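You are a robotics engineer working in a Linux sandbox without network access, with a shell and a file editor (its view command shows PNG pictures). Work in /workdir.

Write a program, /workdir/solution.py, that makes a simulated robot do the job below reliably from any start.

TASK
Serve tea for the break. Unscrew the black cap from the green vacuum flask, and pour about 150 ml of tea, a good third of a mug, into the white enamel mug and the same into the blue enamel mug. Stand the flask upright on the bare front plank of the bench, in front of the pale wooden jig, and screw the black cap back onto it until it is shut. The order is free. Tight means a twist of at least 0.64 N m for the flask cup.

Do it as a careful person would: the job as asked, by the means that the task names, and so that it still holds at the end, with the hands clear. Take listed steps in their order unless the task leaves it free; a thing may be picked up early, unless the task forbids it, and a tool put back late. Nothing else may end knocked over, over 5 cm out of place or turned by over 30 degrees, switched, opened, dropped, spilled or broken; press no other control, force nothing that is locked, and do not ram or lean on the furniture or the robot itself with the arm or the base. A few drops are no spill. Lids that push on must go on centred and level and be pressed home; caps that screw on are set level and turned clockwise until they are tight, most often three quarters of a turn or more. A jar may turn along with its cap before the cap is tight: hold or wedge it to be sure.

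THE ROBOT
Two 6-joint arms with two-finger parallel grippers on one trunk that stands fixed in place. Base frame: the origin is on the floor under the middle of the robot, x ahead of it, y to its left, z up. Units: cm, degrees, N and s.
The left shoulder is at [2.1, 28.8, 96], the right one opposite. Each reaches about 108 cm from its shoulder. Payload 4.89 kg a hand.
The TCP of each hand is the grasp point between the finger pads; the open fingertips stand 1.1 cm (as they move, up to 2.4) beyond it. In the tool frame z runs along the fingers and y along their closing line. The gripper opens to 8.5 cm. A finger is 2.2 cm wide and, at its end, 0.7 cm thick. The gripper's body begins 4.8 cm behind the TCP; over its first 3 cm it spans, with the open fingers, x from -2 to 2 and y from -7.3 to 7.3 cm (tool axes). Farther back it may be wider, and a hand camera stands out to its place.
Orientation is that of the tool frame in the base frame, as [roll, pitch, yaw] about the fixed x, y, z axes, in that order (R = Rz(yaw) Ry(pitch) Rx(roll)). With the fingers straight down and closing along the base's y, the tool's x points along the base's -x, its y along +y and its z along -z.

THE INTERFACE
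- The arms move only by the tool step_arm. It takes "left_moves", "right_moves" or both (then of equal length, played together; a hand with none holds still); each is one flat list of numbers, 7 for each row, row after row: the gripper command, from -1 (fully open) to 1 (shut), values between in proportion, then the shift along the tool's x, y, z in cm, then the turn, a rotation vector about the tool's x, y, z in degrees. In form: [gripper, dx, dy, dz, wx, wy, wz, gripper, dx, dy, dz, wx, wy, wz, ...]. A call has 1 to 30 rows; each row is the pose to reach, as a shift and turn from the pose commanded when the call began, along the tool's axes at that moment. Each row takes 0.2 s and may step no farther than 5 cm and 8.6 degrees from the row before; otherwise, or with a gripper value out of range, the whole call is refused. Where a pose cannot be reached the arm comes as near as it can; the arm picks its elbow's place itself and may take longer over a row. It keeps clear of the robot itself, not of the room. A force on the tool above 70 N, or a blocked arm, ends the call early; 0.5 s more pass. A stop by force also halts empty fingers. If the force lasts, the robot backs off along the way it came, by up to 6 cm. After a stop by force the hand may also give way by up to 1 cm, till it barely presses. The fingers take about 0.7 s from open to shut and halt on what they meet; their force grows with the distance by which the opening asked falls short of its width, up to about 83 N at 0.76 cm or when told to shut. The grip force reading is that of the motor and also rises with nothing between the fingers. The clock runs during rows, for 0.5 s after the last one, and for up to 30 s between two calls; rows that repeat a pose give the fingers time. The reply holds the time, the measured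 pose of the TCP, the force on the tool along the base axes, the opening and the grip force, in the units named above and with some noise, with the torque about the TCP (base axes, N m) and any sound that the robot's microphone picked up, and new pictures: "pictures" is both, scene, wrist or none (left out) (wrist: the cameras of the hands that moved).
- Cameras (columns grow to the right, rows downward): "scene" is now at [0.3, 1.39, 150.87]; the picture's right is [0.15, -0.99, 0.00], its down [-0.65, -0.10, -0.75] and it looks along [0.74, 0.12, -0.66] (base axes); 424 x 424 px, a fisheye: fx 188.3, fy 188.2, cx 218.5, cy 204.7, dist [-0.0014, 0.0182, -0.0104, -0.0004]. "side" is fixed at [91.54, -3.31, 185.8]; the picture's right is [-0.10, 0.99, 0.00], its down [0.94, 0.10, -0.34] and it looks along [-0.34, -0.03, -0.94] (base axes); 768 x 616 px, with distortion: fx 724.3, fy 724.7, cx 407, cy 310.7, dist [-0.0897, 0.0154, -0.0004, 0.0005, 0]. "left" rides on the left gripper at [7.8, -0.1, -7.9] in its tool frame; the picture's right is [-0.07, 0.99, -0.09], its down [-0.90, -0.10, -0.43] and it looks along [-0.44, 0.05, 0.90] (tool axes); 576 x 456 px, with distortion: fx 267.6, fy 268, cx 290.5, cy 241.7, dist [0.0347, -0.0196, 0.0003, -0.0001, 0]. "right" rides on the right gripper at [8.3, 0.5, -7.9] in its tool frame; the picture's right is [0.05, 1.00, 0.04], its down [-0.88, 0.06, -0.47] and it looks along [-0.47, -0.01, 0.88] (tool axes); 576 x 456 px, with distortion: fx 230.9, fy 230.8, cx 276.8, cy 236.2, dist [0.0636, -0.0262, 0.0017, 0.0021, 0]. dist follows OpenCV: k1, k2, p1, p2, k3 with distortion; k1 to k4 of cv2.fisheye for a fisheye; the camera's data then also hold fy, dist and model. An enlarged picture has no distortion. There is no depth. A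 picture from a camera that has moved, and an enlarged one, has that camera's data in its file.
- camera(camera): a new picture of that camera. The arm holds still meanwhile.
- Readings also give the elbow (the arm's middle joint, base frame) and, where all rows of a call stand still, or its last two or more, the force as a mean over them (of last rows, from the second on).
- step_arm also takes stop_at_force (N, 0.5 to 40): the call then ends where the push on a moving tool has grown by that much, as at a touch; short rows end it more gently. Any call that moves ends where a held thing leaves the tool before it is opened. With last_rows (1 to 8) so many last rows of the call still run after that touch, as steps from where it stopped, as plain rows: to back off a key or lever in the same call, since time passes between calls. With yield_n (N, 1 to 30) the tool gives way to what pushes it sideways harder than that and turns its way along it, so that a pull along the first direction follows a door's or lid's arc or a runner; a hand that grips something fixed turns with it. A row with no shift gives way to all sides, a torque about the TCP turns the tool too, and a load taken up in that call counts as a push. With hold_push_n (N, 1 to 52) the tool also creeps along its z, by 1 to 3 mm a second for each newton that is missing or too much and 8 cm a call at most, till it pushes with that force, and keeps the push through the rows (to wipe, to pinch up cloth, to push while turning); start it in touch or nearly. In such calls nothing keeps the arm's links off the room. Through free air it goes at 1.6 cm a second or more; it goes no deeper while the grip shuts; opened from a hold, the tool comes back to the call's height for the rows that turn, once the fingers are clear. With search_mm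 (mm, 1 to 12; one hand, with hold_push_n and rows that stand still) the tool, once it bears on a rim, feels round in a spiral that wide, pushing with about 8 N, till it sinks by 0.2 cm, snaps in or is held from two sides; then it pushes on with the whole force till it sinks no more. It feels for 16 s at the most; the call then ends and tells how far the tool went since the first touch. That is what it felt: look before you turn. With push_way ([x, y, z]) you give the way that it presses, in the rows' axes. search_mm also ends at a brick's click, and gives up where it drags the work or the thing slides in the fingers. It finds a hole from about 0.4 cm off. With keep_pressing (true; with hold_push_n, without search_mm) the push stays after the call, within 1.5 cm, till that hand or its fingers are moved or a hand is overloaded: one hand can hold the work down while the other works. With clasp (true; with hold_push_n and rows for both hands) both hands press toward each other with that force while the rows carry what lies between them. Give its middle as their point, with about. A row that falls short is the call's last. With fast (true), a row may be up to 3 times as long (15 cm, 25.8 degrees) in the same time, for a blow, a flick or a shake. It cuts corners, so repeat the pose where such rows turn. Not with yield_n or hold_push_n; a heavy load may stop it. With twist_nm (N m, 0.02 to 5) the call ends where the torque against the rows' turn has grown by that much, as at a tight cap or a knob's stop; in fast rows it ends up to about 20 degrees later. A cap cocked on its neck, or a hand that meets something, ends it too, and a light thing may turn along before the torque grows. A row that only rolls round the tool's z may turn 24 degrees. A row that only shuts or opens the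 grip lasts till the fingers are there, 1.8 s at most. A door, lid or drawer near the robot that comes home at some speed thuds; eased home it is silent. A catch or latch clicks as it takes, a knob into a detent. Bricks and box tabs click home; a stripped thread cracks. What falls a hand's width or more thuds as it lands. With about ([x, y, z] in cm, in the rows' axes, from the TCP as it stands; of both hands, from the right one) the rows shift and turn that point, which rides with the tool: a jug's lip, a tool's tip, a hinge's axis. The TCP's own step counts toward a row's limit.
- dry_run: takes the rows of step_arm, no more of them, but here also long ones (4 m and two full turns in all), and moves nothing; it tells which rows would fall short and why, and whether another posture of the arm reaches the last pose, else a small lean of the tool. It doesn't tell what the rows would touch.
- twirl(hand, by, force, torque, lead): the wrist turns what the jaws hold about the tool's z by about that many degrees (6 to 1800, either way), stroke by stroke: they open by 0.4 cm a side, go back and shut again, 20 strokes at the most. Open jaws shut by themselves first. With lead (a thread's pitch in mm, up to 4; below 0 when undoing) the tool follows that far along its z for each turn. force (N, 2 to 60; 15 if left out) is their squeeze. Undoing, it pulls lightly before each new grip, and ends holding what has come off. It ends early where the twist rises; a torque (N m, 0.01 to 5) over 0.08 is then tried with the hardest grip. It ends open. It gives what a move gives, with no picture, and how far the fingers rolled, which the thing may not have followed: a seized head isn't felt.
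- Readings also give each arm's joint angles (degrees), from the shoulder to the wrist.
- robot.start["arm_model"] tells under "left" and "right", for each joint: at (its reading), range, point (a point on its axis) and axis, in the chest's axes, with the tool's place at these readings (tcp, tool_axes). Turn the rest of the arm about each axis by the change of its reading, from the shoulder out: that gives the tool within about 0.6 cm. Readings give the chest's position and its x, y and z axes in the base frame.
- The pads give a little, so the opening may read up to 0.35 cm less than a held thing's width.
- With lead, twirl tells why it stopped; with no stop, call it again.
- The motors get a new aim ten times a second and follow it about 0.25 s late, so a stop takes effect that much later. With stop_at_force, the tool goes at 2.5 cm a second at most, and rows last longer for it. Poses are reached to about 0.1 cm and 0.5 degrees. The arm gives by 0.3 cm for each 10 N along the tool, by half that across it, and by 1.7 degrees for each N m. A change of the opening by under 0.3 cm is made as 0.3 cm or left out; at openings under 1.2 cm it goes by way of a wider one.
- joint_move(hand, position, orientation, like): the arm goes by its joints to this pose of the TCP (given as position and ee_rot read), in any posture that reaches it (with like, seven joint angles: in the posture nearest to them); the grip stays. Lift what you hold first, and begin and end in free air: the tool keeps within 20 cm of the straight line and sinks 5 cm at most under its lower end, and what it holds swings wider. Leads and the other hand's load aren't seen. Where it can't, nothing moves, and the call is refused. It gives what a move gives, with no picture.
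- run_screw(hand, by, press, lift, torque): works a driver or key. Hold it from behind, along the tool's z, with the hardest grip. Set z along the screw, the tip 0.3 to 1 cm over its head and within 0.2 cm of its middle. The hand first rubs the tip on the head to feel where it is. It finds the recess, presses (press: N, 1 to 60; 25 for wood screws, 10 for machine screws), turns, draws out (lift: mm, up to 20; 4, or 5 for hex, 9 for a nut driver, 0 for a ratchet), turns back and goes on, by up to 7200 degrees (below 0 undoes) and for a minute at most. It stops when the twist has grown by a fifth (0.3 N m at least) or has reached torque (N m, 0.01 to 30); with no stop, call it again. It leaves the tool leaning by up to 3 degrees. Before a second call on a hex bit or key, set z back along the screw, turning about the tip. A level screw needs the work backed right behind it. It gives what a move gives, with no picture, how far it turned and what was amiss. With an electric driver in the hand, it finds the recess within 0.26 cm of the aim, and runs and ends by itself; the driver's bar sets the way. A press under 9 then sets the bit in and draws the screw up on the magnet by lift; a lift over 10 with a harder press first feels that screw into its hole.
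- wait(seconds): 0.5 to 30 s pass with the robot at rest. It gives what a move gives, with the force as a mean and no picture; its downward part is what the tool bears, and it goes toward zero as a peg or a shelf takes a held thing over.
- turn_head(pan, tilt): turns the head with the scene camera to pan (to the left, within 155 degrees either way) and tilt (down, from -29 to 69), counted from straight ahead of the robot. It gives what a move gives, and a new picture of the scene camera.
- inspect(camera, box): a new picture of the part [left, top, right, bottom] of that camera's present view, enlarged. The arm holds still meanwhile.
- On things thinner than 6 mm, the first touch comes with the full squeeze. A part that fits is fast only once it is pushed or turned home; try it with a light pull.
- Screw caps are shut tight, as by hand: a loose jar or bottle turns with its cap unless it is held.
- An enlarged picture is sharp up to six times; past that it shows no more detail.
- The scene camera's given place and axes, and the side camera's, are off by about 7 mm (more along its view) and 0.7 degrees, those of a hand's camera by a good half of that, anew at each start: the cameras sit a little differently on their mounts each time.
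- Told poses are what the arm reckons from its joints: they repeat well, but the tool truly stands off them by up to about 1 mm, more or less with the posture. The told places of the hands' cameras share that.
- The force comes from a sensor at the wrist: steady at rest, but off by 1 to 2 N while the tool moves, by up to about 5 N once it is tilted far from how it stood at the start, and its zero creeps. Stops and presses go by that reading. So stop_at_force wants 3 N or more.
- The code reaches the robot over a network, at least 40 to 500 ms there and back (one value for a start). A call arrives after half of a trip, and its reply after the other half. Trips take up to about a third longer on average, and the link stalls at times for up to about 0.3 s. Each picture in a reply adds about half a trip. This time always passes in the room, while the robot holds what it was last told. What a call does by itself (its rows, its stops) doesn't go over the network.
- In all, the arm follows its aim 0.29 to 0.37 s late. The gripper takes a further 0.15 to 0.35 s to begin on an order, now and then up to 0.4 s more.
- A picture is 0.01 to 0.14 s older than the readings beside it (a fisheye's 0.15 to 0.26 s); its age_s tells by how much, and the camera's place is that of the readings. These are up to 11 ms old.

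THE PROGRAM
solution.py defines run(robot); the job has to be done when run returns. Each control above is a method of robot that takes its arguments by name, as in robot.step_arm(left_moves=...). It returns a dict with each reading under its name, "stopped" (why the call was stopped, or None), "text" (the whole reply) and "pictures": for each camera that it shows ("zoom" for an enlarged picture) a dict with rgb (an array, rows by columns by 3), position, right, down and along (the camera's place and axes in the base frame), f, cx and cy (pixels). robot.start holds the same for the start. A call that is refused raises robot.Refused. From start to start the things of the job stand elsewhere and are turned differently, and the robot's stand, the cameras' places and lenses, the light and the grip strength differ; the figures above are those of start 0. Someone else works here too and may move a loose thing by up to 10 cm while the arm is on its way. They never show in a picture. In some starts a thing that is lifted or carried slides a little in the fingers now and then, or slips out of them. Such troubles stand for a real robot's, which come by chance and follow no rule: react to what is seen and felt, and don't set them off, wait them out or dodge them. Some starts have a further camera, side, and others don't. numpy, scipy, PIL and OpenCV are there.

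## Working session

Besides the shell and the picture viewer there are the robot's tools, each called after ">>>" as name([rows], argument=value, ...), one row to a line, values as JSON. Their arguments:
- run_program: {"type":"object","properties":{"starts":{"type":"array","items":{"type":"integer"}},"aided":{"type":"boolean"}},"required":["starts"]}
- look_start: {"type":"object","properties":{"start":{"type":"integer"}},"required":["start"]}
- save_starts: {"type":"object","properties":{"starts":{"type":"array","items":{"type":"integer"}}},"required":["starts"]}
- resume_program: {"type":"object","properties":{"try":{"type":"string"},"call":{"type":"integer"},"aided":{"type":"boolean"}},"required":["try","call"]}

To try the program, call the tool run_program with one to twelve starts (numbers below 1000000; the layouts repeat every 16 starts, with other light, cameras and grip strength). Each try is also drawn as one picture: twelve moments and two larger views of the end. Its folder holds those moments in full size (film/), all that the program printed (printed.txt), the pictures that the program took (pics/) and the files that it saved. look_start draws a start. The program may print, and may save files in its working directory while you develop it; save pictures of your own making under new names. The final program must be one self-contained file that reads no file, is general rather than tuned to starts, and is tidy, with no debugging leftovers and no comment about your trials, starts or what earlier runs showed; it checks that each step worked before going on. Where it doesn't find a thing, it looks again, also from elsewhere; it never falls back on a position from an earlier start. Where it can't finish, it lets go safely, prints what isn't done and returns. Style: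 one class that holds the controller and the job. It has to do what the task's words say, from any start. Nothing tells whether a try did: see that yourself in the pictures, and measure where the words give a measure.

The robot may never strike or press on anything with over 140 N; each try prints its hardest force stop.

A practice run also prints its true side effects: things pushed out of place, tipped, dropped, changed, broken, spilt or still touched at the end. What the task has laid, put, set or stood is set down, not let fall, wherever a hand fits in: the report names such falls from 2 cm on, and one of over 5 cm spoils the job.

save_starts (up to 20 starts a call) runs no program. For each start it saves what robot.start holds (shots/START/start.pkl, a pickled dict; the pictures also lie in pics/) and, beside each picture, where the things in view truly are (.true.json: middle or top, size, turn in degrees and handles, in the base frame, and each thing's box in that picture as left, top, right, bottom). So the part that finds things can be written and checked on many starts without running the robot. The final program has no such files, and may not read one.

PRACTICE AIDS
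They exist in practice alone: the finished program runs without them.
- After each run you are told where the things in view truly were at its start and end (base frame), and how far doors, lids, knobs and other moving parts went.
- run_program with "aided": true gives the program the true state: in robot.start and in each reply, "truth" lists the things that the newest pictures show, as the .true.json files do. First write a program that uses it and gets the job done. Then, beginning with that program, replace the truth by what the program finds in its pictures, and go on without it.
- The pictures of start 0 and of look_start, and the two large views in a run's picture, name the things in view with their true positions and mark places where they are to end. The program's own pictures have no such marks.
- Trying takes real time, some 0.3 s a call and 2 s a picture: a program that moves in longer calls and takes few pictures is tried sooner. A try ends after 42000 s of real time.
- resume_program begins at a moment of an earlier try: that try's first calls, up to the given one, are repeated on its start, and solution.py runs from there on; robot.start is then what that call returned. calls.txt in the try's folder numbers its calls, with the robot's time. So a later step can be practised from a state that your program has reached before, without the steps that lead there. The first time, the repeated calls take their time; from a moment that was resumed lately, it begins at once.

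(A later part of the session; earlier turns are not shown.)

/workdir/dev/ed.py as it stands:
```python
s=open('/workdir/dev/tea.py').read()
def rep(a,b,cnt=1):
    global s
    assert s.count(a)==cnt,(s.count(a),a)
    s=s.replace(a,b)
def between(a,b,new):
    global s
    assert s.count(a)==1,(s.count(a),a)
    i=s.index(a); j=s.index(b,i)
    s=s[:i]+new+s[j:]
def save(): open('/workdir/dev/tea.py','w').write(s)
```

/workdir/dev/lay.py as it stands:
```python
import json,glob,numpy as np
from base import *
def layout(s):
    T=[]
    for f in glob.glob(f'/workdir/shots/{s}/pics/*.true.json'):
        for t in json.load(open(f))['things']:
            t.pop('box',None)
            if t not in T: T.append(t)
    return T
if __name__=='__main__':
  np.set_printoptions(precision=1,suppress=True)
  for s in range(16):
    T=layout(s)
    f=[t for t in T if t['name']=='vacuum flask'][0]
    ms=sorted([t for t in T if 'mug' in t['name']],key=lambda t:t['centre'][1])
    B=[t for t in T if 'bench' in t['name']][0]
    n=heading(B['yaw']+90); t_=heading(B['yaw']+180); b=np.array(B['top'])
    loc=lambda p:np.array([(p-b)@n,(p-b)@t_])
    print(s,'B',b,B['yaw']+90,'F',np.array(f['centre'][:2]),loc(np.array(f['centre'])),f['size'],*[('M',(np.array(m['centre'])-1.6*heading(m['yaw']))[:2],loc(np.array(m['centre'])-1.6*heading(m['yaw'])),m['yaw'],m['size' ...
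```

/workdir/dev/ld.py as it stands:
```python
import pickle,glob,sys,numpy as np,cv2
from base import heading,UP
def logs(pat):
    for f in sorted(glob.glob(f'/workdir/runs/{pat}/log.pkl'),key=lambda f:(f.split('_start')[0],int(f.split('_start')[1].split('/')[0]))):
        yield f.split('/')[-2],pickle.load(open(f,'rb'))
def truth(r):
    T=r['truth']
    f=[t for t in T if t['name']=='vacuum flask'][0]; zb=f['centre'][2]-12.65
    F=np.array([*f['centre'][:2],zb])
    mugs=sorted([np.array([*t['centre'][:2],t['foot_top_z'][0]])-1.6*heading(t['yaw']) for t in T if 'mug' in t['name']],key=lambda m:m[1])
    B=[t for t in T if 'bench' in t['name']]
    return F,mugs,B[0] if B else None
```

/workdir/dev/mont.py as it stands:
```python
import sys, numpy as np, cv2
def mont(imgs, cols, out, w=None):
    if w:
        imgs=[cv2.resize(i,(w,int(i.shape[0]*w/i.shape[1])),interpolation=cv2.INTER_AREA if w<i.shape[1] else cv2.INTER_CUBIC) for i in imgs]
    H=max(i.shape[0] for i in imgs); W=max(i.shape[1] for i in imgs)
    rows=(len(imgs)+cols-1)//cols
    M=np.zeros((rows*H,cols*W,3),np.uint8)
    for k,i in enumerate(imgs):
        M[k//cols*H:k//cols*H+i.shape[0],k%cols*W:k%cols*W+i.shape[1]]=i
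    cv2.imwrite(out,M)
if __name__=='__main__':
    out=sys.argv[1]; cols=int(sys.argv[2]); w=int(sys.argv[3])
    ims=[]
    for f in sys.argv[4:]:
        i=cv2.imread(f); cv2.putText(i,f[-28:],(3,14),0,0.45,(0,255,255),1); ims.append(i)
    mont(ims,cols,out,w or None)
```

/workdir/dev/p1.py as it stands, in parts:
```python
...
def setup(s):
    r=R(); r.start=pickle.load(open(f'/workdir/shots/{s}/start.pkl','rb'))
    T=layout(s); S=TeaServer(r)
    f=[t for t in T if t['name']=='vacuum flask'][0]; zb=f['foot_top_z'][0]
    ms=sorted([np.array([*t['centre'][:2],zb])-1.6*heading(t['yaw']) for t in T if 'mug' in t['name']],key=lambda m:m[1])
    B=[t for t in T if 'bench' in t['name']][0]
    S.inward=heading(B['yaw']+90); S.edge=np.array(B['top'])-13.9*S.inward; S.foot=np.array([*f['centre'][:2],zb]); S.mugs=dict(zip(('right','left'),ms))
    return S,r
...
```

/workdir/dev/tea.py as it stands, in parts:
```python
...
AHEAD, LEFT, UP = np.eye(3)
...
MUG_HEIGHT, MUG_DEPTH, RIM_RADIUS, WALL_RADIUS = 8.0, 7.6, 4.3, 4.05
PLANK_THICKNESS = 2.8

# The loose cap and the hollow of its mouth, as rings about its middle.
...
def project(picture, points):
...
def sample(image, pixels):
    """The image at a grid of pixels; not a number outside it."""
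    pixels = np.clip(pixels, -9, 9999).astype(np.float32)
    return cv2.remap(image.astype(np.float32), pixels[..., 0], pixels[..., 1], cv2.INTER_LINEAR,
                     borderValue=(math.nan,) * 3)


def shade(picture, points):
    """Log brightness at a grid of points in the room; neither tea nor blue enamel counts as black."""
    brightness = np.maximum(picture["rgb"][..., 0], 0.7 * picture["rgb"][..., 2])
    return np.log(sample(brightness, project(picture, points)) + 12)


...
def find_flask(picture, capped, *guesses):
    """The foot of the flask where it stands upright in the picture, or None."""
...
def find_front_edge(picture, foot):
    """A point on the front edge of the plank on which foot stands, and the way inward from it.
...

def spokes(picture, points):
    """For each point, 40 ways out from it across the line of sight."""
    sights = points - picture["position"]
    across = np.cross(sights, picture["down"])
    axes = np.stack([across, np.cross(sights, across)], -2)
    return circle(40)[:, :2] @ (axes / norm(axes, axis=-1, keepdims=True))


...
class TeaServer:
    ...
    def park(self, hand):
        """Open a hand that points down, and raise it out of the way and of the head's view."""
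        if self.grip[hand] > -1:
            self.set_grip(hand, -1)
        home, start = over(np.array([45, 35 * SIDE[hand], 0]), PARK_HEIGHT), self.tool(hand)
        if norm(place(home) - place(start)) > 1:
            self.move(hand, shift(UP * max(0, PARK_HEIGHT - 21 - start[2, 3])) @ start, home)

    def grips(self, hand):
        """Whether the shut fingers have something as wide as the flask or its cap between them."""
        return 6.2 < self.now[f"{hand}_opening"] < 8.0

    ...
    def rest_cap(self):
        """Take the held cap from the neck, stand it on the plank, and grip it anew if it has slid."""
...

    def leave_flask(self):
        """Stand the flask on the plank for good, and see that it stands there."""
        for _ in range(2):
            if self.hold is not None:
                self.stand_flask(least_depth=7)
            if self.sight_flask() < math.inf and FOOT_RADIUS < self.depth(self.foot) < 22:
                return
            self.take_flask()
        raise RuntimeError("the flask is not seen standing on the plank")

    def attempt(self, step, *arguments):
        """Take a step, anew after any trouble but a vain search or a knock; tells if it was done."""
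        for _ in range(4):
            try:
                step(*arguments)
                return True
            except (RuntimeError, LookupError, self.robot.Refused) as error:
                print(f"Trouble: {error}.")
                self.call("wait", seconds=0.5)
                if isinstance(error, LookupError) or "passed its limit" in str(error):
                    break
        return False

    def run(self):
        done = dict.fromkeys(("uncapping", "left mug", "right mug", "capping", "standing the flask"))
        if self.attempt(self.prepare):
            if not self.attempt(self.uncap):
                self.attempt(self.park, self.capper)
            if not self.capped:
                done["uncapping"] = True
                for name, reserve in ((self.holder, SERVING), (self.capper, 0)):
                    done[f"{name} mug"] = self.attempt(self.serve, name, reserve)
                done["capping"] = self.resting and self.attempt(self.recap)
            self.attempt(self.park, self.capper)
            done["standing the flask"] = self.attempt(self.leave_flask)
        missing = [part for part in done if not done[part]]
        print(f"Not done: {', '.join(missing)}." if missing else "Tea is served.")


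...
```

>>> run_program(starts=[110,111,112,113,114,115,116,117,118,119,121,122], aided=true)

```text
start 110: the program ran to its end; ended at 268 s after 111 calls; force stops 0; side effects: none; picture: runs/026_start110/film.png
truly, at the start (base frame, cm): vacuum flask middle [85.1, -1.7, 88.8], turned 0.0 degrees; enamel mug middle [87.0, 12.9, 80.1], turned 98.0 degrees; enamel mug middle [86.1, -40.9, 80.1], turned 6.0 degrees; bare bench front top [80.7, -1.7, 76.2], turned -88.0 degrees
truly, at the end (base frame, cm): vacuum flask middle [75.6, -0.1, 88.8], turned 1.0 degrees; enamel mug middle [87.0, 12.9, 80.1], turned 98.0 degrees; enamel mug middle [86.1, -40.9, 80.1], turned 6.0 degrees; bare bench front top [80.7, -1.7, 76.2], turned -88.0 degrees; flask cup middle [75.6, -0.1, 99.3], turned 137.0 degrees; raffia tie middle [95.8, -5.1, 76.4]; raffia tie middle [96.7, -7.0, 76.7]; raffia tie middle [97.1, -8.4, 76.4]; raffia tie middle [97.9, -6.1, 76.4]; raffia tie middle [98.1, -7.8, 76.7]; raffia tie middle [98.7, -7.1, 76.7]; raffia tie middle [98.6, -2.2, 76.4]; raffia tie middle [99.5, -4.3, 76.4]; raffia tie middle [100.3, -7.8, 76.6]; raffia tie middle [100.6, -7.9, 76.4]
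The cap is tight at 1.10 N m.
Tea is served.

start 111: the program ran to its end; ended at 222 s after 111 calls; force stops 0; side effects: none; picture: runs/026_start111/film.png
truly, at the start (base frame, cm): vacuum flask middle [87.1, -4.3, 89.0], turned 134.0 degrees; enamel mug middle [87.6, 19.4, 80.4], turned -16.0 degrees; enamel mug middle [86.5, -23.3, 80.4], turned 81.0 degrees; bare bench front top [84.1, -0.9, 76.4], turned -92.0 degrees; flask cup middle [87.1, -4.3, 99.6], turned 151.0 degrees
truly, at the end (base frame, cm): vacuum flask middle [79.2, -10.0, 89.0], turned 126.0 degrees; enamel mug middle [87.6, 19.4, 80.4], turned -16.0 degrees; enamel mug middle [86.5, -23.3, 80.4], turned 81.0 degrees; bare bench front top [84.1, -0.9, 76.4], turned -92.0 degrees; flask cup middle [79.2, -10.0, 99.6], turned -119.0 degrees; raffia tie middle [98.0, -5.0, 76.6]; raffia tie middle [99.7, -7.2, 77.0]; raffia tie middle [100.0, -8.7, 76.6]; raffia tie middle [100.9, -6.4, 76.6]; raffia tie middle [101.9, -2.5, 76.6]; raffia tie middle [101.9, -8.3, 76.9]; raffia tie middle [102.3, -8.0, 76.9]; raffia tie middle [102.8, -4.7, 76.6]; raffia tie middle [103.1, -7.1, 77.0]; raffia tie middle [103.5, -8.4, 76.6]; red-marked batten middle [111.0, -6.6, 83.5], turned -91.0 degrees
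The cap is tight at 0.91 N m.
Tea is served.

start 112: the program ran to its end; ended at 281 s after 123 calls; force stops 0; side effects: none; picture: runs/026_start112/film.png
truly, at the start (base frame, cm): vacuum flask middle [83.7, -4.8, 89.3], turned 156.0 degrees; enamel mug middle [75.6, 9.1, 80.6], turned -100.0 degrees; enamel mug middle [73.0, -34.7, 80.6], turned -171.0 degrees; bare bench front top [81.2, -0.8, 76.6], turned -89.0 degrees; flask cup middle [83.7, -4.8, 99.8], turned 156.0 degrees
truly, at the end (base frame, cm): vacuum flask middle [76.2, -18.0, 89.3], turned 146.0 degrees; enamel mug middle [75.6, 9.1, 80.6], turned -100.0 degrees; enamel mug middle [73.0, -34.7, 80.6], turned -171.0 degrees; bare bench front top [81.2, -0.8, 76.6], turned -89.0 degrees; flask cup middle [76.2, -18.0, 99.8], turned -111.0 degrees; raffia tie middle [94.1, -4.0, 76.8]; raffia tie middle [97.1, -6.4, 77.2]; raffia tie middle [97.3, -7.7, 77.1]; raffia tie middle [97.5, -7.9, 76.8]; raffia tie middle [98.3, -5.5, 76.8]; raffia tie middle [98.9, -6.6, 77.2]; raffia tie middle [99.6, -7.1, 77.0]; raffia tie middle [99.1, -1.6, 76.8]; raffia tie middle [100.0, -3.7, 76.8]; raffia tie middle [101.0, -7.4, 76.8]; red-marked batten middle [108.3, -5.2, 83.7], turned -89.0 degrees
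The cap is tight at 1.11 N m.
Tea is served.

start 113: the program ran to its end; ended at 239 s after 114 calls; force stops 0; side effects: none; picture: runs/026_start113/film.png
truly, at the start (base frame, cm): vacuum flask middle [75.4, 17.3, 88.7], turned 18.0 degrees; enamel mug middle [79.8, 37.3, 80.0], turned -176.0 degrees; enamel mug middle [76.1, -3.7, 80.0], turned -84.0 degrees; bare bench front top [80.9, 5.6, 76.0], turned -89.0 degrees; flask cup middle [75.4, 17.3, 99.2], turned 18.0 degrees
truly, at the end (base frame, cm): vacuum flask middle [76.9, 14.0, 88.7], turned 9.0 degrees; enamel mug middle [79.8, 37.3, 80.0], turned -176.0 degrees; enamel mug middle [76.1, -3.7, 80.0], turned -84.0 degrees; bare bench front top [80.9, 5.6, 76.0], turned -89.0 degrees; flask cup middle [76.9, 14.0, 99.2], turned 110.0 degrees; raffia tie middle [92.1, -2.1, 76.3]; raffia tie middle [95.9, 1.9, 76.2]; raffia tie middle [98.9, 4.8, 76.2]; raffia tie middle [97.2, -0.7, 76.5]; raffia tie middle [98.1, 0.9, 76.2]; raffia tie middle [97.2, -1.5, 76.2]; raffia tie middle [98.0, -1.2, 76.6]; raffia tie middle [99.8, 2.7, 76.2]; raffia tie middle [99.5, -0.6, 76.5]; raffia tie middle [100.8, -0.9, 76.2]
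The cap is tight at 1.16 N m.
Tea is served.

start 114: the program ran to its end; ended at 223 s after 127 calls; force stops 0; side effects: none; picture: runs/026_start114/film.png
truly, at the start (base frame, cm): vacuum flask middle [83.3, 12.0, 89.5], turned 142.0 degrees; enamel mug middle [93.8, 23.6, 80.9], turned 160.0 degrees; enamel mug middle [90.7, -18.6, 80.9], turned -21.0 degrees; bare bench front top [87.1, -2.6, 76.9], turned -94.0 degrees; flask cup middle [83.3, 12.0, 100.2], turned -139.0 degrees
truly, at the end (base frame, cm): vacuum flask middle [83.9, -2.0, 89.5], turned 131.0 degrees; enamel mug middle [93.8, 23.6, 80.9], turned 160.0 degrees; enamel mug middle [90.7, -18.6, 80.9], turned -21.0 degrees; bare bench front top [87.1, -2.6, 76.9], turned -94.0 degrees; flask cup middle [83.9, -2.0, 100.1], turned 146.0 degrees; raffia tie middle [96.7, -8.0, 77.1]; raffia tie middle [100.8, -6.9, 77.1]; raffia tie middle [102.7, -10.6, 77.4]; raffia tie middle [102.5, -10.8, 77.1]; raffia tie middle [104.8, -4.9, 77.1]; raffia tie middle [103.7, -8.7, 77.1]; raffia tie middle [101.5, -13.9, 77.4]; raffia tie middle [104.5, -9.2, 77.5]; raffia tie middle [105.6, -7.1, 77.1]; raffia tie middle [106.2, -10.8, 77.1]
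The cap is tight at 1.07 N m.
Tea is served.

start 115: the program ran to its end; ended at 256 s after 128 calls; force stops 0; side effects: none; picture: runs/026_start115/film.png
truly, at the start (base frame, cm): vacuum flask middle [73.4, 1.6, 89.7], turned 79.0 degrees; enamel mug middle [89.1, 37.2, 81.1], turned 129.0 degrees; enamel mug middle [85.5, -19.1, 81.1], turned 46.0 degrees; bare bench front top [82.4, -1.0, 77.1], turned -90.0 degrees; flask cup middle [73.4, 1.6, 100.3], turned 125.0 degrees
truly, at the end (base frame, cm): vacuum flask middle [77.4, -4.0, 89.7], turned 78.0 degrees; enamel mug middle [89.1, 37.2, 81.1], turned 129.0 degrees; enamel mug middle [85.5, -19.1, 81.1], turned 46.0 degrees; bare bench front top [82.4, -1.0, 77.1], turned -90.0 degrees; flask cup middle [77.4, -4.0, 100.3], turned -148.0 degrees; raffia tie middle [95.4, -4.6, 77.3]; raffia tie middle [96.6, -8.2, 77.7]; raffia tie middle [96.8, -7.8, 77.5]; raffia tie middle [98.5, -8.4, 77.3]; raffia tie middle [99.4, -6.1, 77.3]; raffia tie middle [99.0, -7.9, 77.7]; raffia tie middle [100.2, -2.2, 77.3]; raffia tie middle [101.1, -4.3, 77.3]; raffia tie middle [100.5, -10.4, 77.6]; raffia tie middle [102.0, -8.0, 77.3]
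The cap is tight at 0.96 N m.
Tea is served.

start 116: the program ran to its end; ended at 225 s after 113 calls; force stops 0; side effects: none; picture: runs/026_start116/film.png
truly, at the start (base frame, cm): vacuum flask middle [79.0, -15.3, 90.4], turned -125.0 degrees; enamel mug middle [80.9, 23.7, 81.8], turned -168.0 degrees; enamel mug middle [84.5, -45.3, 81.8], turned 114.0 degrees; bare bench front top [86.3, -9.8, 77.8], turned -96.0 degrees; flask cup middle [79.0, -15.3, 101.0], turned -125.0 degrees
truly, at the end (base frame, cm): vacuum flask middle [83.2, 6.1, 90.4], turned -115.0 degrees; enamel mug middle [80.9, 23.7, 81.8], turned -168.0 degrees; enamel mug middle [84.5, -45.3, 81.8], turned 114.0 degrees; bare bench front top [86.3, -9.8, 77.8], turned -96.0 degrees; flask cup middle [83.2, 6.1, 101.0], turned -73.0 degrees; raffia tie middle [101.1, -15.4, 78.0]; raffia tie middle [103.9, -12.8, 78.0]; raffia tie middle [102.7, -16.6, 78.0]; raffia tie middle [101.5, -18.9, 78.0]; raffia tie middle [101.1, -19.8, 78.2]; raffia tie middle [102.1, -18.4, 78.4]; raffia tie middle [103.1, -17.7, 78.4]; raffia tie middle [104.6, -15.0, 78.0]; raffia tie middle [104.5, -18.4, 78.3]; raffia tie middle [105.1, -18.7, 78.0]
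The cap is tight at 1.02 N m.
Tea is served.

start 117: the program ran to its end; ended at 255 s after 108 calls; force stops 0; side effects: none; picture: runs/026_start117/film.png
truly, at the start (base frame, cm): vacuum flask middle [83.5, -16.1, 88.9], turned -143.0 degrees; enamel mug middle [76.0, 18.2, 80.2], turned 32.0 degrees; enamel mug middle [75.0, -28.7, 80.2], turned -150.0 degrees; bare bench front top [81.1, 6.1, 76.3], turned -84.0 degrees; flask cup middle [83.5, -16.1, 99.4], turned -143.0 degrees
truly, at the end (base frame, cm): vacuum flask middle [80.9, -12.0, 88.9], turned -134.0 degrees; enamel mug middle [76.0, 18.2, 80.2], turned 32.0 degrees; enamel mug middle [75.0, -28.7, 80.2], turned -150.0 degrees; bare bench front top [81.1, 6.1, 76.3], turned -84.0 degrees; flask cup middle [80.9, -12.0, 99.4], turned -44.0 degrees; raffia tie middle [95.1, -3.1, 76.7]; raffia tie middle [95.3, 0.0, 76.6]; raffia tie middle [96.6, 3.6, 76.5]; raffia tie middle [97.8, 0.3, 76.5]; raffia tie middle [99.0, 0.4, 76.9]; raffia tie middle [98.5, 2.7, 76.5]; raffia tie middle [100.2, 1.2, 76.8]; raffia tie middle [99.0, 6.7, 76.5]; raffia tie middle [100.1, 4.7, 76.5]; raffia tie middle [101.3, 1.1, 76.5]; red-marked batten middle [108.5, 3.8, 83.3], turned -84.0 degrees
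The cap is tight at 0.94 N m.
Tea is served.

start 118: the program ran to its end; ended at 226 s after 109 calls; force stops 0; side effects: none; picture: runs/026_start118/film.png
truly, at the start (base frame, cm): vacuum flask middle [88.2, -8.9, 89.4], turned -74.0 degrees; enamel mug middle [87.9, 21.4, 80.8], turned 49.0 degrees; enamel mug middle [90.2, -30.3, 80.8], turned 82.0 degrees; bare bench front top [88.7, -2.9, 76.8], turned -91.0 degrees
truly, at the end (base frame, cm): vacuum flask middle [85.3, 3.9, 89.4], turned -67.0 degrees; enamel mug middle [87.9, 21.4, 80.8], turned 49.0 degrees; enamel mug middle [90.2, -30.3, 80.8], turned 82.0 degrees; bare bench front top [88.7, -2.9, 76.8], turned -91.0 degrees; flask cup middle [85.3, 3.9, 100.0], turned -67.0 degrees; raffia tie middle [101.9, -6.0, 77.0]; raffia tie middle [104.4, -9.1, 77.3]; raffia tie middle [104.7, -10.6, 77.0]; raffia tie middle [105.6, -8.3, 77.0]; raffia tie middle [105.9, -9.4, 77.6]; raffia tie middle [106.6, -4.4, 77.0]; raffia tie middle [106.8, -8.4, 77.4]; raffia tie middle [107.4, -6.5, 77.0]; raffia tie middle [107.0, -9.9, 77.3]; raffia tie middle [108.2, -10.2, 77.0]; red-marked batten middle [115.6, -8.4, 83.9], turned -91.0 degrees
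The cap is tight at 1.27 N m.
Tea is served.

start 119: the program ran to its end; ended at 220 s after 111 calls; force stops 0; side effects: none; picture: runs/026_start119/film.png
truly, at the start (base frame, cm): vacuum flask middle [91.5, 12.8, 90.1], turned -71.0 degrees; enamel mug middle [81.6, 44.6, 81.4], turned -73.0 degrees; enamel mug middle [93.1, -19.2, 81.4], turned 56.0 degrees; bare bench front top [85.0, 5.5, 77.4], turned -85.0 degrees
truly, at the end (base frame, cm): vacuum flask middle [79.6, -10.0, 90.1], turned -85.0 degrees; enamel mug middle [81.6, 44.6, 81.4], turned -73.0 degrees; enamel mug middle [93.1, -19.2, 81.4], turned 56.0 degrees; bare bench front top [85.0, 5.5, 77.4], turned -85.0 degrees; flask cup middle [79.6, -10.0, 100.6], turned 57.0 degrees; raffia tie middle [100.4, 3.2, 77.6]; raffia tie middle [101.0, 1.0, 78.1]; raffia tie middle [101.2, -0.8, 78.0]; raffia tie middle [101.3, 1.1, 78.0]; raffia tie middle [101.8, -0.3, 77.6]; raffia tie middle [102.4, 2.1, 77.6]; raffia tie middle [104.0, 0.7, 78.0]; raffia tie middle [102.9, 6.1, 77.6]; raffia tie middle [104.0, 4.1, 77.6]; raffia tie middle [105.3, 0.5, 77.6]
The cap is tight at 1.23 N m.
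Tea is served.

start 121: the program ran to its end; ended at 225 s after 119 calls; force stops 0; side effects: none; picture: runs/026_start121/film.png
truly, at the start (base frame, cm): vacuum flask middle [76.2, -13.2, 90.1], turned -101.0 degrees; enamel mug middle [78.8, 14.3, 81.5], turned -65.0 degrees; enamel mug middle [81.5, -49.4, 81.5], turned 5.0 degrees; bare bench front top [83.9, -11.3, 77.5], turned -96.0 degrees; flask cup middle [76.2, -13.2, 100.7], turned -101.0 degrees
truly, at the end (base frame, cm): vacuum flask middle [79.8, -2.0, 90.1], turned -105.0 degrees; enamel mug middle [78.8, 14.3, 81.5], turned -65.0 degrees; enamel mug middle [81.5, -49.4, 81.5], turned 5.0 degrees; bare bench front top [83.9, -11.3, 77.5], turned -96.0 degrees; flask cup middle [79.8, -2.0, 100.7], turned -57.0 degrees; raffia tie middle [95.2, -17.8, 77.9]; raffia tie middle [96.5, -18.8, 77.8]; raffia tie middle [98.3, -17.0, 77.7]; raffia tie middle [99.0, -20.4, 77.7]; raffia tie middle [100.2, -18.2, 77.7]; raffia tie middle [101.5, -14.4, 77.7]; raffia tie middle [100.8, -20.1, 78.1]; raffia tie middle [102.2, -16.6, 77.7]; raffia tie middle [102.4, -21.1, 78.0]; raffia tie middle [102.7, -20.4, 77.7]
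The cap is tight at 0.86 N m.
Tea is served.

start 122: the program ran to its end; ended at 243 s after 114 calls; force stops 0; side effects: none; picture: runs/026_start122/film.png
truly, at the start (base frame, cm): vacuum flask middle [81.4, 6.9, 88.9], turned 174.0 degrees; enamel mug middle [78.9, 24.5, 80.3], turned 70.0 degrees; enamel mug middle [79.0, -6.9, 80.3], turned -76.0 degrees; bare bench front top [87.0, 8.4, 76.3], turned -87.0 degrees; flask cup middle [81.4, 6.9, 99.5], turned -160.0 degrees
truly, at the end (base frame, cm): vacuum flask middle [87.7, 8.0, 88.9], turned 174.0 degrees; enamel mug middle [78.9, 24.5, 80.3], turned 70.0 degrees; enamel mug middle [79.0, -6.9, 80.3], turned -76.0 degrees; bare bench front top [87.0, 8.4, 76.3], turned -87.0 degrees; flask cup middle [87.7, 8.0, 99.5], turned -119.0 degrees; raffia tie middle [98.7, 2.8, 76.7]; raffia tie middle [101.2, 5.0, 76.5]; raffia tie middle [103.6, 1.9, 76.5]; raffia tie middle [103.7, 2.0, 76.9]; raffia tie middle [104.3, 4.3, 76.5]; raffia tie middle [104.7, 3.1, 76.9]; raffia tie middle [104.8, 2.0, 76.8]; raffia tie middle [104.9, 8.2, 76.5]; raffia tie middle [105.9, 6.2, 76.5]; raffia tie middle [107.0, 2.6, 76.5]; red-marked batten middle [114.3, 5.0, 83.4], turned -87.0 degrees
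The cap is tight at 1.38 N m.
Tea is served.
```

```bash
cd /workdir/dev && cat > q18.py <<'E'
from inhand import *
for n,L in logs(sys.argv[1]):
    out=[]; t=0; mx=0
    for k,name,tag,kw,r in L:
        if 'clock' not in r: continue
        st=r['state']; C,H=st['capper'],st['holder']
        if 'recap' in tag: mx=max(mx,r['clock']-t)
        t=r['clock']
        if tag.endswith('tighten>screw') and (r['stopped'] or len(kw[C+'_moves'])<20):
            y={x['name']:x['yaw'] for x in r.get('truth',[]) if 'flask' in x['name']}
            if r['stopped']: y0=y; out.append('F%.0f/%.0f'%(r[H+'_finger_force'],r[C+'_finger_force']))
            out.append('%.2f'%r[C+'_ft_torque'][2]+('(%d,%d)'%tuple(y0[a]-y[a] for a in ('flask cup','vacuum flask')) if len(y)==2==len(y0) else ''))
    print(n[9:],'max%.0fs'%mx,*out)
E
python q18.py '026*'; python ev.py '026*' 150 | sed 's/stopped in row 3.*measured one//' | cut -c10-170
```

```text
110 max7s F48/47 0.06(0,0) 0.35(0,0) 0.84(1,1) 1.10(2,2)
111 max8s F31/32 0.04(0,0) 0.35(1,1) 0.73(2,1) 0.91(3,3)
112 max7s F67/66 -0.12(0,0) 0.25(1,1) 0.47(2,1) 0.48(3,1) 0.53(5,1) 0.56(6,1) 0.59(8,1) 0.63(9,1) 0.67(10,1) F66/66 0.09(0,0) 0.31(0,1) 0.68(1,2) 0.68(3,2) 0.69(4,2) 0.66(5,2) 1.13(6,2)
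113 max7s F59/62 0.01(0,0) 0.29(1,1) 0.66(2,1) 1.18(2,2)
114 max8s F36/36 0.02(0,0) 0.25(1,1) 0.71(2,1) 1.08(2,2)
115 max8s F81/88 0.05(0,0) 0.50(0,1) 0.93(1,2)
116 max7s F75/73 0.03(0,0) 0.32(1,1) 1.01(2,1)
117 max10s F46/52 0.08(0,0) 0.52(0,1) 0.95(1,1)
118 max8s F47/47 0.05(0,0) 0.40(0,1) 0.79(1,1) 1.26(2,2)
119 max7s F41/40 0.03(0,0) 0.52(1,1) 0.88(1,1) 1.21(2,2)
121 max7s F59/62 -0.17(0,0) 0.14(1,0) 0.51(2,1) 0.45(3,2) 0.48(5,4) 0.64(6,5) 0.86(7,6)
122 max8s F60/57 0.05(0,0) 0.55(0,1) 0.84(1,2) 1.38(2,2)
110 right t267 w439 e27 STOP 101 tighten>screw  the torque grew by the amount asked; the com
111 left t222 w369 e34 SEARCH 91 ; STOP 101 tigh
112 left t281 w486 e37 STOP 98 tighten>screw  the torque grew by the amount asked; the com; STOP 110 tighten>screw  the torque grew by the amount asked; the com
113 left t238 w415 e27 capslide 90 tighten>set_grip [0.2 0.  0.2] 0; STOP 99 tighten>screw  the torque grew by the amount asked; the com
114 left t222 w368 e28 slide 30 carry>guide [-1.8 -0.  -0.1]; STOP 112 tighten>screw  the torque grew by the amount asked; the com
115 left t256 w448 e27 slide 65 lean>guide [-0.7  0.  -0.1]; capslide 110 tighten>set_grip [ 0.1 -0.2  0.3] 1; STOP 119 tighten>screw  the torque grew by the amo
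116 right t225 w405 e25 STOP 99 tighten>screw  the torque grew by the amount asked; the com
117 left t254 w450 e29 slide 81 carry>guide [-0.3 -0.1 -0.1]; SEARCH 89 stopped in row 3 (right hand): it sank and bears again, or is held from two sides; the co
118 right t225 w350 e27 STOP 94 tighten>screw  the torque grew by the amount asked; the com
119 left t220 w399 e27 STOP 101 tighten>screw  the torque grew by the amount asked; the com
121 right t225 w397 e26 STOP 101 tighten>screw  the torque grew by the amount asked; the com
122 right t243 w410 e28 STOP 99 tighten>screw  the torque grew by the amount asked; the com
```

```bash
cd /workdir/dev && grep -c free_capper tea.py; cat > e10.py <<'E'
from ed import *
rep('''    def leave_flask(self):''','''    def free_capper(self):
        """Let go of the cap, on the flask or else on the plank, and raise that hand."""
        if not (self.capped or self.resting) and self.grips(self.capper):
            self.rest_cap()
        self.park(self.capper)

    def leave_flask(self):''')
rep('''self.attempt(self.park, self.capper)''','''self.attempt(self.free_capper)''',2)
rep('''except (RuntimeError, LookupError, self.robot.Refused) as error:''','''except (RuntimeError, LookupError, ValueError, self.robot.Refused) as error:''')
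save()
E
python e10.py && cp tea.py ../solution.py && cp tea.py tea_v9.py && python -c "import tea" && grep -n "#" tea.py | grep -v -- "-----" | cut -c1-130 | head -30; tail -52 tea.py
```

```text
0
20:NEAREST = 0.3                               # the least depth at which a camera is taken to see
22:# The arm: the wrist's sideways offset and links, and the stretch with bent and straight elbow.
28:# The flask's parts as (height, radius) rings about its axis, and the mug.
37:# The loose cap and the hollow of its mouth, as rings about its middle.
42:# The tea that stays in the flask when it is held at each tilt for a few seconds.
46:# How the job is done.
188:        # The lens model only holds within the picture; it is carried on straight beyond.
304:        # Shadows and fingers may cut into the green, but nothing adds to it.
450:        self.camera_error = None            # of the holder's camera, in its tool's axes
451:        self.foot = None                    # where the flask last stood
452:        self.mugs = {}                      # the middles of their feet, under "left" and "right"
453:        self.edge = self.inward = None      # the plank's front edge
454:        self.hold = None                    # the holder's pose in the frame of the held flask
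455:        self.secure = False                 # whether the flask is held just as it was gripped
456:        self.leaning = None                 # pour_pose's arguments while the flask is tilted
457:        self.tea = AMPLE                    # the most that the flask is taken to hold
458:        self.capped = True                  # whether the cap is on the neck
459:        self.rest = None                    # the cap's place on the plank during the pouring
460:        self.resting = False                # whether the capper holds it there
1074:                    # A second grip across the first one centres the cap in the hand.
        self.choose_hands()
        ready = self.foot + [min(-21, 55 - self.foot[0]), 10 * SIDE[self.holder], 24]
        self.call("joint_move", hand=self.holder, position=ready.tolist(),
                  orientation=[180, GRIP_PITCH - 90, 0], like=[10, 20, 0, 110, 40, -80, 0])

    def free_capper(self):
        """Let go of the cap, on the flask or else on the plank, and raise that hand."""
        if not (self.capped or self.resting) and self.grips(self.capper):
            self.rest_cap()
        self.park(self.capper)

    def leave_flask(self):
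        """Stand the flask on the plank for good, and see that it stands there."""
        for _ in range(2):
            if self.hold is not None:
                self.stand_flask(least_depth=7)
            if self.sight_flask() < math.inf and FOOT_RADIUS < self.depth(self.foot) < 22:
                return
            self.take_flask()
        raise RuntimeError("the flask is not seen standing on the plank")

    def attempt(self, step, *arguments):
        """Take a step, anew after any trouble but a vain search or a knock; tells if it was done."""
        for _ in range(4):
            try:
                step(*arguments)
                return True
            except (RuntimeError, LookupError, ValueError, self.robot.Refused) as error:
                print(f"Trouble: {error}.")
                self.call("wait", seconds=0.5)
                if isinstance(error, LookupError) or "passed its limit" in str(error):
                    break
        return False

    def run(self):
        done = dict.fromkeys(("uncapping", "left mug", "right mug", "capping", "standing the flask"))
        if self.attempt(self.prepare):
            if not self.attempt(self.uncap):
                self.attempt(self.free_capper)
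            if not self.capped:
                done["uncapping"] = True
                for name, reserve in ((self.holder, SERVING), (self.capper, 0)):
                    done[f"{name} mug"] = self.attempt(self.serve, name, reserve)
                done["capping"] = self.resting and self.attempt(self.recap)
            self.attempt(self.free_capper)
            done["standing the flask"] = self.attempt(self.leave_flask)
        missing = [part for part in done if not done[part]]
        print(f"Not done: {', '.join(missing)}." if missing else "Tea is served.")


def run(robot):
    TeaServer(robot).run()
```

>>> run_program(starts=[2000,2009,2014,2019,2024])

```text
start 2000: the program ran to its end; ended at 265 s after 122 calls; force stops 0; side effects: none; picture: runs/027_start2000/film.png
truly, at the start (base frame, cm): vacuum flask middle [83.7, -4.8, 89.3], turned 156.0 degrees; enamel mug middle [75.6, 9.1, 80.6], turned -100.0 degrees; enamel mug middle [73.0, -34.7, 80.6], turned -171.0 degrees; bare bench front top [81.2, -0.8, 76.6], turned -89.0 degrees
truly, at the end (base frame, cm): vacuum flask middle [78.6, -18.2, 89.3], turned 147.0 degrees; enamel mug middle [75.6, 9.1, 80.6], turned -100.0 degrees; enamel mug middle [73.0, -34.7, 80.6], turned -171.0 degrees; bare bench front top [81.2, -0.8, 76.6], turned -89.0 degrees; flask cup middle [78.7, -18.2, 99.8], turned -113.0 degrees; raffia tie middle [94.1, -4.0, 76.8]; raffia tie middle [97.1, -6.4, 77.2]; raffia tie middle [97.3, -7.7, 77.1]; raffia tie middle [97.5, -7.9, 76.8]; raffia tie middle [98.3, -5.5, 76.8]; raffia tie middle [98.9, -6.6, 77.2]; raffia tie middle [99.6, -7.1, 77.0]; raffia tie middle [99.1, -1.6, 76.8]; raffia tie middle [100.0, -3.7, 76.8]; raffia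 tie middle [101.0, -7.4, 76.8]; red-marked batten middle [108.3, -5.2, 83.7], turned -89.0 degrees
The left mug holds about 160 ml.
The right mug holds about 144 ml.
The cap is tight at 1.33 N m.
Tea is served.

start 2009: the program ran to its end; ended at 291 s after 128 calls; force stops 0; side effects: none; picture: runs/027_start2009/film.png
truly, at the start (base frame, cm): vacuum flask middle [76.2, -13.2, 90.1], turned -101.0 degrees; enamel mug middle [78.8, 14.3, 81.5], turned -65.0 degrees; enamel mug middle [81.5, -49.4, 81.5], turned 5.0 degrees; bare bench front top [83.9, -11.3, 77.5], turned -96.0 degrees; flask cup middle [76.2, -13.2, 100.7], turned -101.0 degrees
truly, at the end (base frame, cm): vacuum flask middle [80.0, -1.9, 90.1], turned -96.0 degrees; enamel mug middle [78.8, 14.3, 81.5], turned -65.0 degrees; enamel mug middle [81.5, -49.4, 81.5], turned 5.0 degrees; bare bench front top [83.9, -11.3, 77.5], turned -96.0 degrees; flask cup middle [80.0, -1.9, 100.7], turned -50.0 degrees; raffia tie middle [95.2, -17.8, 77.9]; raffia tie middle [96.5, -18.7, 77.8]; raffia tie middle [98.3, -17.0, 77.7]; raffia tie middle [99.0, -20.4, 77.7]; raffia tie middle [100.2, -18.2, 77.7]; raffia tie middle [101.5, -14.4, 77.7]; raffia tie middle [100.8, -20.1, 78.1]; raffia tie middle [102.2, -16.6, 77.7]; raffia tie middle [102.4, -21.1, 78.0]; raffia tie middle [102.7, -20.3, 77.7]
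The right mug holds about 149 ml.
The left mug holds about 155 ml.
The cap is tight at 0.99 N m.
Tea is served.

start 2014: the program ran to its end; ended at 344 s after 152 calls; force stops 0; side effects: none; picture: runs/027_start2014/film.png
truly, at the start (base frame, cm): vacuum flask middle [85.1, -1.7, 88.8], turned 0.0 degrees; enamel mug middle [87.0, 12.9, 80.1], turned 98.0 degrees; enamel mug middle [86.1, -40.9, 80.1], turned 6.0 degrees; bare bench front top [80.7, -1.7, 76.2], turned -88.0 degrees
truly, at the end (base frame, cm): vacuum flask middle [76.0, 0.0, 88.8], turned -2.0 degrees; enamel mug middle [87.0, 12.9, 80.1], turned 98.0 degrees; enamel mug middle [86.1, -40.9, 80.1], turned 6.0 degrees; bare bench front top [80.7, -1.7, 76.2], turned -88.0 degrees; flask cup middle [76.0, 0.0, 99.3], turned 132.0 degrees; raffia tie middle [95.8, -5.1, 76.4]; raffia tie middle [96.7, -7.0, 76.7]; raffia tie middle [97.1, -8.4, 76.4]; raffia tie middle [97.9, -6.1, 76.4]; raffia tie middle [98.1, -7.8, 76.7]; raffia tie middle [98.7, -7.1, 76.7]; raffia tie middle [98.6, -2.2, 76.4]; raffia tie middle [99.5, -4.3, 76.4]; raffia tie middle [100.3, -7.8, 76.6]; raffia tie middle [100.6, -7.9, 76.4]
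The right mug holds about 165 ml.
The left mug holds about 157 ml.
The cap is tight at 1.46 N m.
Tea is served.

start 2019: the program ran to its end; ended at 269 s after 123 calls; force stops 0; side effects: none; picture: runs/027_start2019/film.png
truly, at the start (base frame, cm): vacuum flask middle [73.4, 1.6, 89.7], turned 79.0 degrees; enamel mug middle [89.1, 37.2, 81.1], turned 129.0 degrees; enamel mug middle [85.5, -19.1, 81.1], turned 46.0 degrees; bare bench front top [82.4, -1.0, 77.1], turned -90.0 degrees; flask cup middle [73.4, 1.6, 100.3], turned 125.0 degrees
truly, at the end (base frame, cm): vacuum flask middle [77.5, -6.0, 89.7], turned 74.0 degrees; enamel mug middle [89.1, 37.2, 81.1], turned 129.0 degrees; enamel mug middle [85.5, -19.1, 81.1], turned 46.0 degrees; bare bench front top [82.4, -1.0, 77.1], turned -90.0 degrees; flask cup middle [77.5, -6.0, 100.3], turned -149.0 degrees; raffia tie middle [95.4, -4.6, 77.3]; raffia tie middle [96.6, -8.2, 77.7]; raffia tie middle [96.8, -7.8, 77.5]; raffia tie middle [98.5, -8.4, 77.3]; raffia tie middle [99.0, -7.9, 77.7]; raffia tie middle [99.4, -6.1, 77.3]; raffia tie middle [100.2, -2.2, 77.3]; raffia tie middle [101.1, -4.3, 77.3]; raffia tie middle [100.5, -10.4, 77.6]; raffia tie middle [102.0, -8.0, 77.3]
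The left mug holds about 162 ml.
The right mug holds about 144 ml.
The cap is tight at 1.01 N m.
Tea is served.

start 2024: the program ran to its end; ended at 276 s after 130 calls; force stops 0; side effects: none; picture: runs/027_start2024/film.png
truly, at the start (base frame, cm): vacuum flask middle [91.7, -16.3, 89.0], turned -91.0 degrees; enamel mug middle [92.4, 16.2, 80.4], turned 156.0 degrees; enamel mug middle [79.7, -48.2, 80.4], turned 171.0 degrees; bare bench front top [90.1, -8.5, 76.4], turned -93.0 degrees
truly, at the end (base frame, cm): vacuum flask middle [85.4, 0.1, 89.0], turned -81.0 degrees; enamel mug middle [92.4, 16.2, 80.4], turned 156.0 degrees; enamel mug middle [79.7, -48.2, 80.4], turned 171.0 degrees; bare bench front top [90.1, -8.5, 76.4], turned -93.0 degrees; flask cup middle [85.4, 0.1, 99.6], turned 3.0 degrees; raffia tie middle [104.7, -13.4, 76.6]; raffia tie middle [104.3, -16.6, 76.8]; raffia tie middle [105.9, -16.7, 76.6]; raffia tie middle [106.4, -16.0, 76.9]; raffia tie middle [106.9, -14.4, 76.6]; raffia tie middle [107.9, -10.5, 76.6]; raffia tie middle [107.3, -16.9, 77.0]; raffia tie middle [108.7, -12.7, 76.6]; raffia tie middle [109.3, -15.0, 77.0]; raffia tie middle [109.4, -16.4, 76.6]
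The right mug holds about 147 ml.
The left mug holds about 147 ml.
The cap is tight at 1.90 N m.
Tea is served.
```

```bash
cd /workdir/runs; tail -22 027_start2024/calls.txt | tr '\n' ';'; ls 027_start2024/film; cd ../dev; cat > v9.py <<'E'
import glob,sys,cv2,numpy as np
from mont import mont
ims=[]
for d in sorted(glob.glob('/workdir/runs/'+sys.argv[1])):
    fs=sorted([f for f in glob.glob(d+'/pics/*.png') if f.endswith(('left.png','right.png'))],key=lambda f:int(f.split('/')[-1].split('_')[0])); best={}
    for f in fs:
        i=cv2.imread(f); a=i.astype(int); m=(a[...,2]>2.2*a[...,1]+5)&(a[...,2]>1.8*a[...,0]); m=cv2.erode(np.uint8(m),np.ones((5,5)))
        for side,sl in (('L',slice(0,230)),('R',slice(346,576))):
            n=m[:,sl].sum()
            if n>best.get(side,(0,))[0]: best[side]=(n,i[90:380,sl].copy())
    for s in 'LR':
        if s in best: im=best[s][1]; cv2.putText(im,d.split('start')[1],(3,18),0,0.6,(0,255,255),2); ims.append(im)
mont(ims,6,'m1.png',190)
E
python v9.py '027*'
```

```text
109 231.4 s step_arm;110 234.6 s step_arm;111 236.8 s step_arm;112 243.6 s step_arm;113 250.4 s step_arm;114 252.2 s step_arm;115 253.4 s step_arm;116 254.5 s step_arm;117 255.8 s step_arm;118 257.0 s step_arm;119 258.3 s step_arm;120 263.7 s step_arm;121 265.6 s step_arm;122 265.7 s camera;123 267.8 s step_arm;124 267.9 s camera;125 269.4 s step_arm;126 271.4 s step_arm;127 271.5 s camera;128 273.2 s step_arm;129 276.1 s step_arm;130 276.2 s camera;00_0s.png
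01_19s.png
02_31s.png
03_53s.png
04_79s.png
05_103s.png
06_119s.png
07_147s.png
08_175s.png
09_212s.png
10_237s.png
11_276s.png
```

View /workdir/runs/027_start2024/film.png

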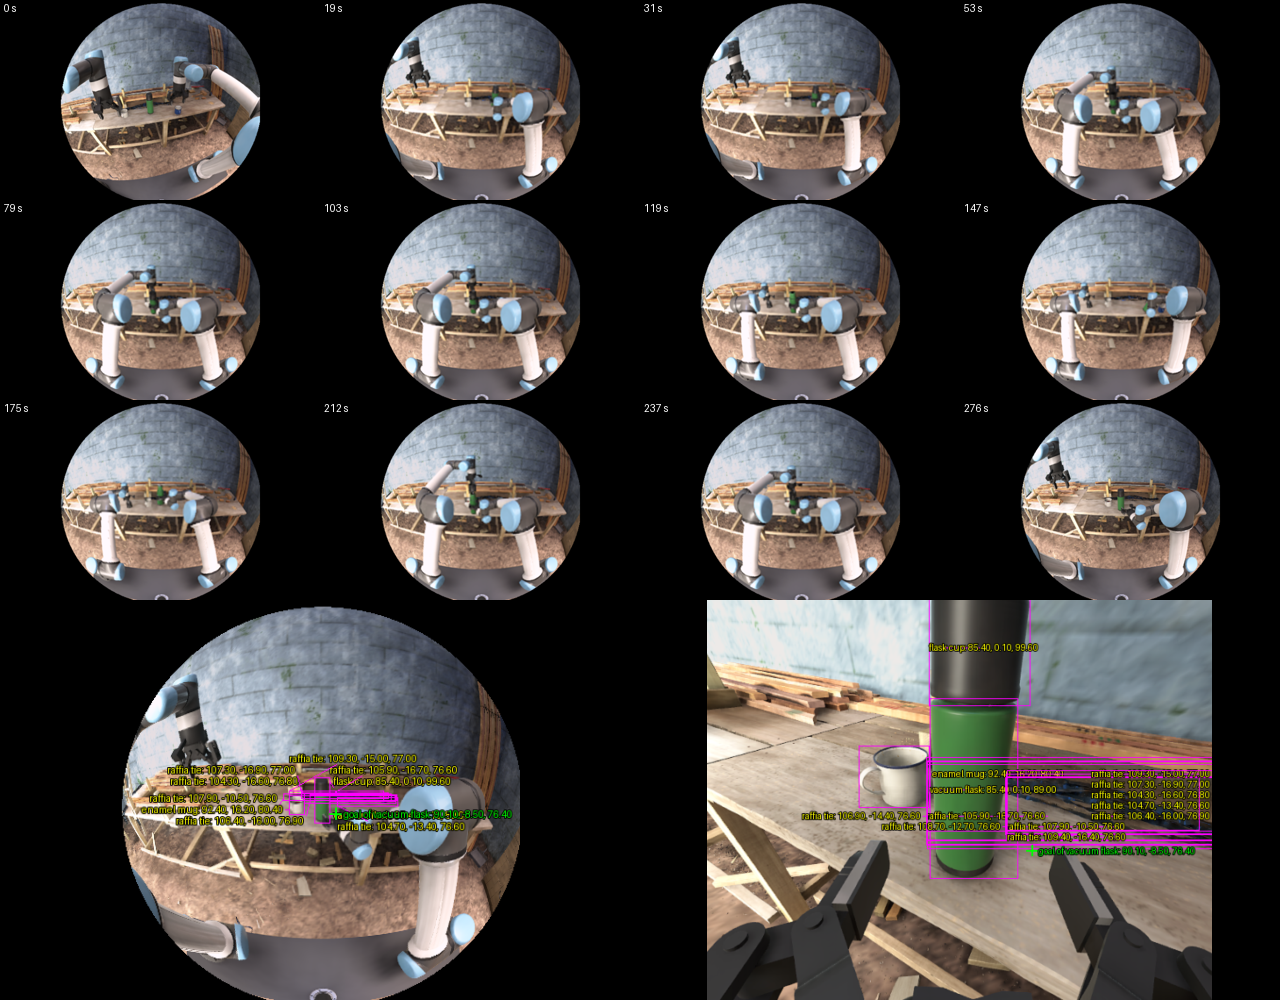

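```bash
cd /workdir/dev && cat > j0.py <<'E'
import pickle
from tea import *
from p1 import setup
D=pickle.load(open('survey.pkl','rb')); LAY={s:setup(s)[0] for s in range(16)}; O=[]
for s,Z in D:
    foot=find_flask(Z[1],True); e,inw=find_front_edge(Z[0],foot); al=np.cross(UP,inw); S=LAY[s%16]
    O.append((s,Z[0],e,inw,(S.edge-S.foot)@al))
pickle.dump(O,open('jig.pkl','wb'))
ims=[]
for s,z,e,inw,c in O[::9]:
    h,a=np.mgrid[24:-12:-0.3,65:-65:-0.3]
    ims.append(np.nan_to_num(sample(z['rgb'],project(z,e+35*inw+(a+c)[...,None]*np.cross(UP,inw)+h[...,None]*UP)))[...,::-1].astype(np.uint8))
from mont import mont
mont(ims,2,'m1.png',560)
E
python j0.py >/dev/null
```

```text
(no output)
```

View /workdir/dev/m1.png

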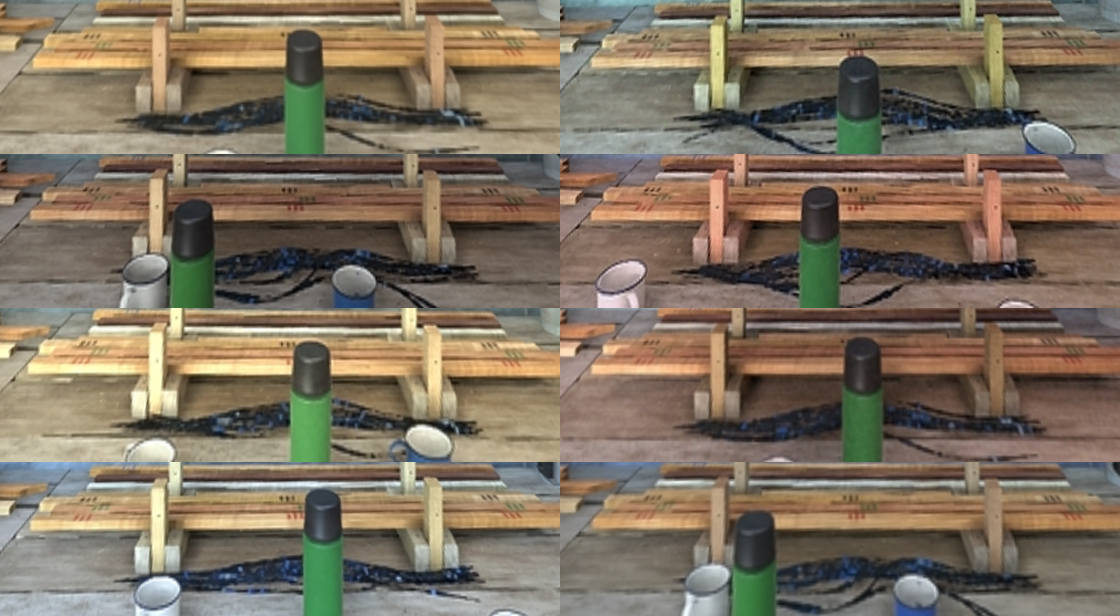

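```bash
cd /workdir/dev && cat > e11.py <<'E'
from ed import *
rep('''PLANK_THICKNESS = 2.8
''','''
# The bench: its front plank, and how far behind the front edge and apart the jig's posts stand.
PLANK_THICKNESS, PLANK_MIDDLE, JIG_DEPTH, JIG_SPAN = 2.8, 13.0, 35.0, 64
''')
rep('''def spokes(''','''def find_jig(picture, edge, inward):
    """The point of the front edge that lies before the jig's middle, or None.

    The jig's two posts show as plain bands across the stripes of the laths that it holds.
    """
    along = np.cross(UP, inward)
    height, offset = np.mgrid[3:18:0.5, -70:70:0.5][..., None]
    wall = shade(picture, edge + JIG_DEPTH * inward + offset * along + height * UP)
    stripes = np.nan_to_num(np.abs(np.diff(wall, axis=0)), nan=1).clip(0, 0.15).mean(0)
    pairs = (stripes[2 * JIG_SPAN:] + stripes[:-2 * JIG_SPAN]) / 2
    if pairs.min() > 0.6 * np.median(stripes):
        return None
    return edge + (offset[0, pairs.argmin()] + JIG_SPAN / 2) * along


def spokes(''')
save()
E
python e11.py; cat > j1.py <<'E'
import pickle
from tea import *
R=[]
for s,z,e,inw,c in pickle.load(open('jig.pkl','rb')):
    along=np.cross(UP,inw); j=find_jig(z,e,inw)
    height, offset = np.mgrid[3:18:0.5, -70:70:0.5][..., None]
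    wall = shade(z, e + JIG_DEPTH * inw + offset * along + height * UP)
    st = np.nan_to_num(np.abs(np.diff(wall, axis=0)), nan=1).clip(0, 0.15).mean(0); st/=np.median(st); p=(st[128:]+st[:-128])/2; b=p.argmin()
    far=(abs(np.arange(len(st))-b)>8)&(abs(np.arange(len(st))-b-128)>8)&(np.arange(len(st))>b)&(np.arange(len(st))<b+128)
    R.append([np.nan if j is None else (j-e)@along-c,p.min(),p[abs(np.arange(len(p))-b)>10].min(),st[far].min()])
print(np.percentile(R,[0,5,50,95,100],axis=0).round(2))
E
python j1.py; python v9.py '027*'
```

```text
[[-5.21  0.11  0.48  0.34]
 [-4.23  0.14  0.56  0.45]
 [-3.28  0.2   0.73  0.67]
 [-2.61  0.25  0.8   0.81]
 [-2.25  0.36  0.82  0.83]]
```

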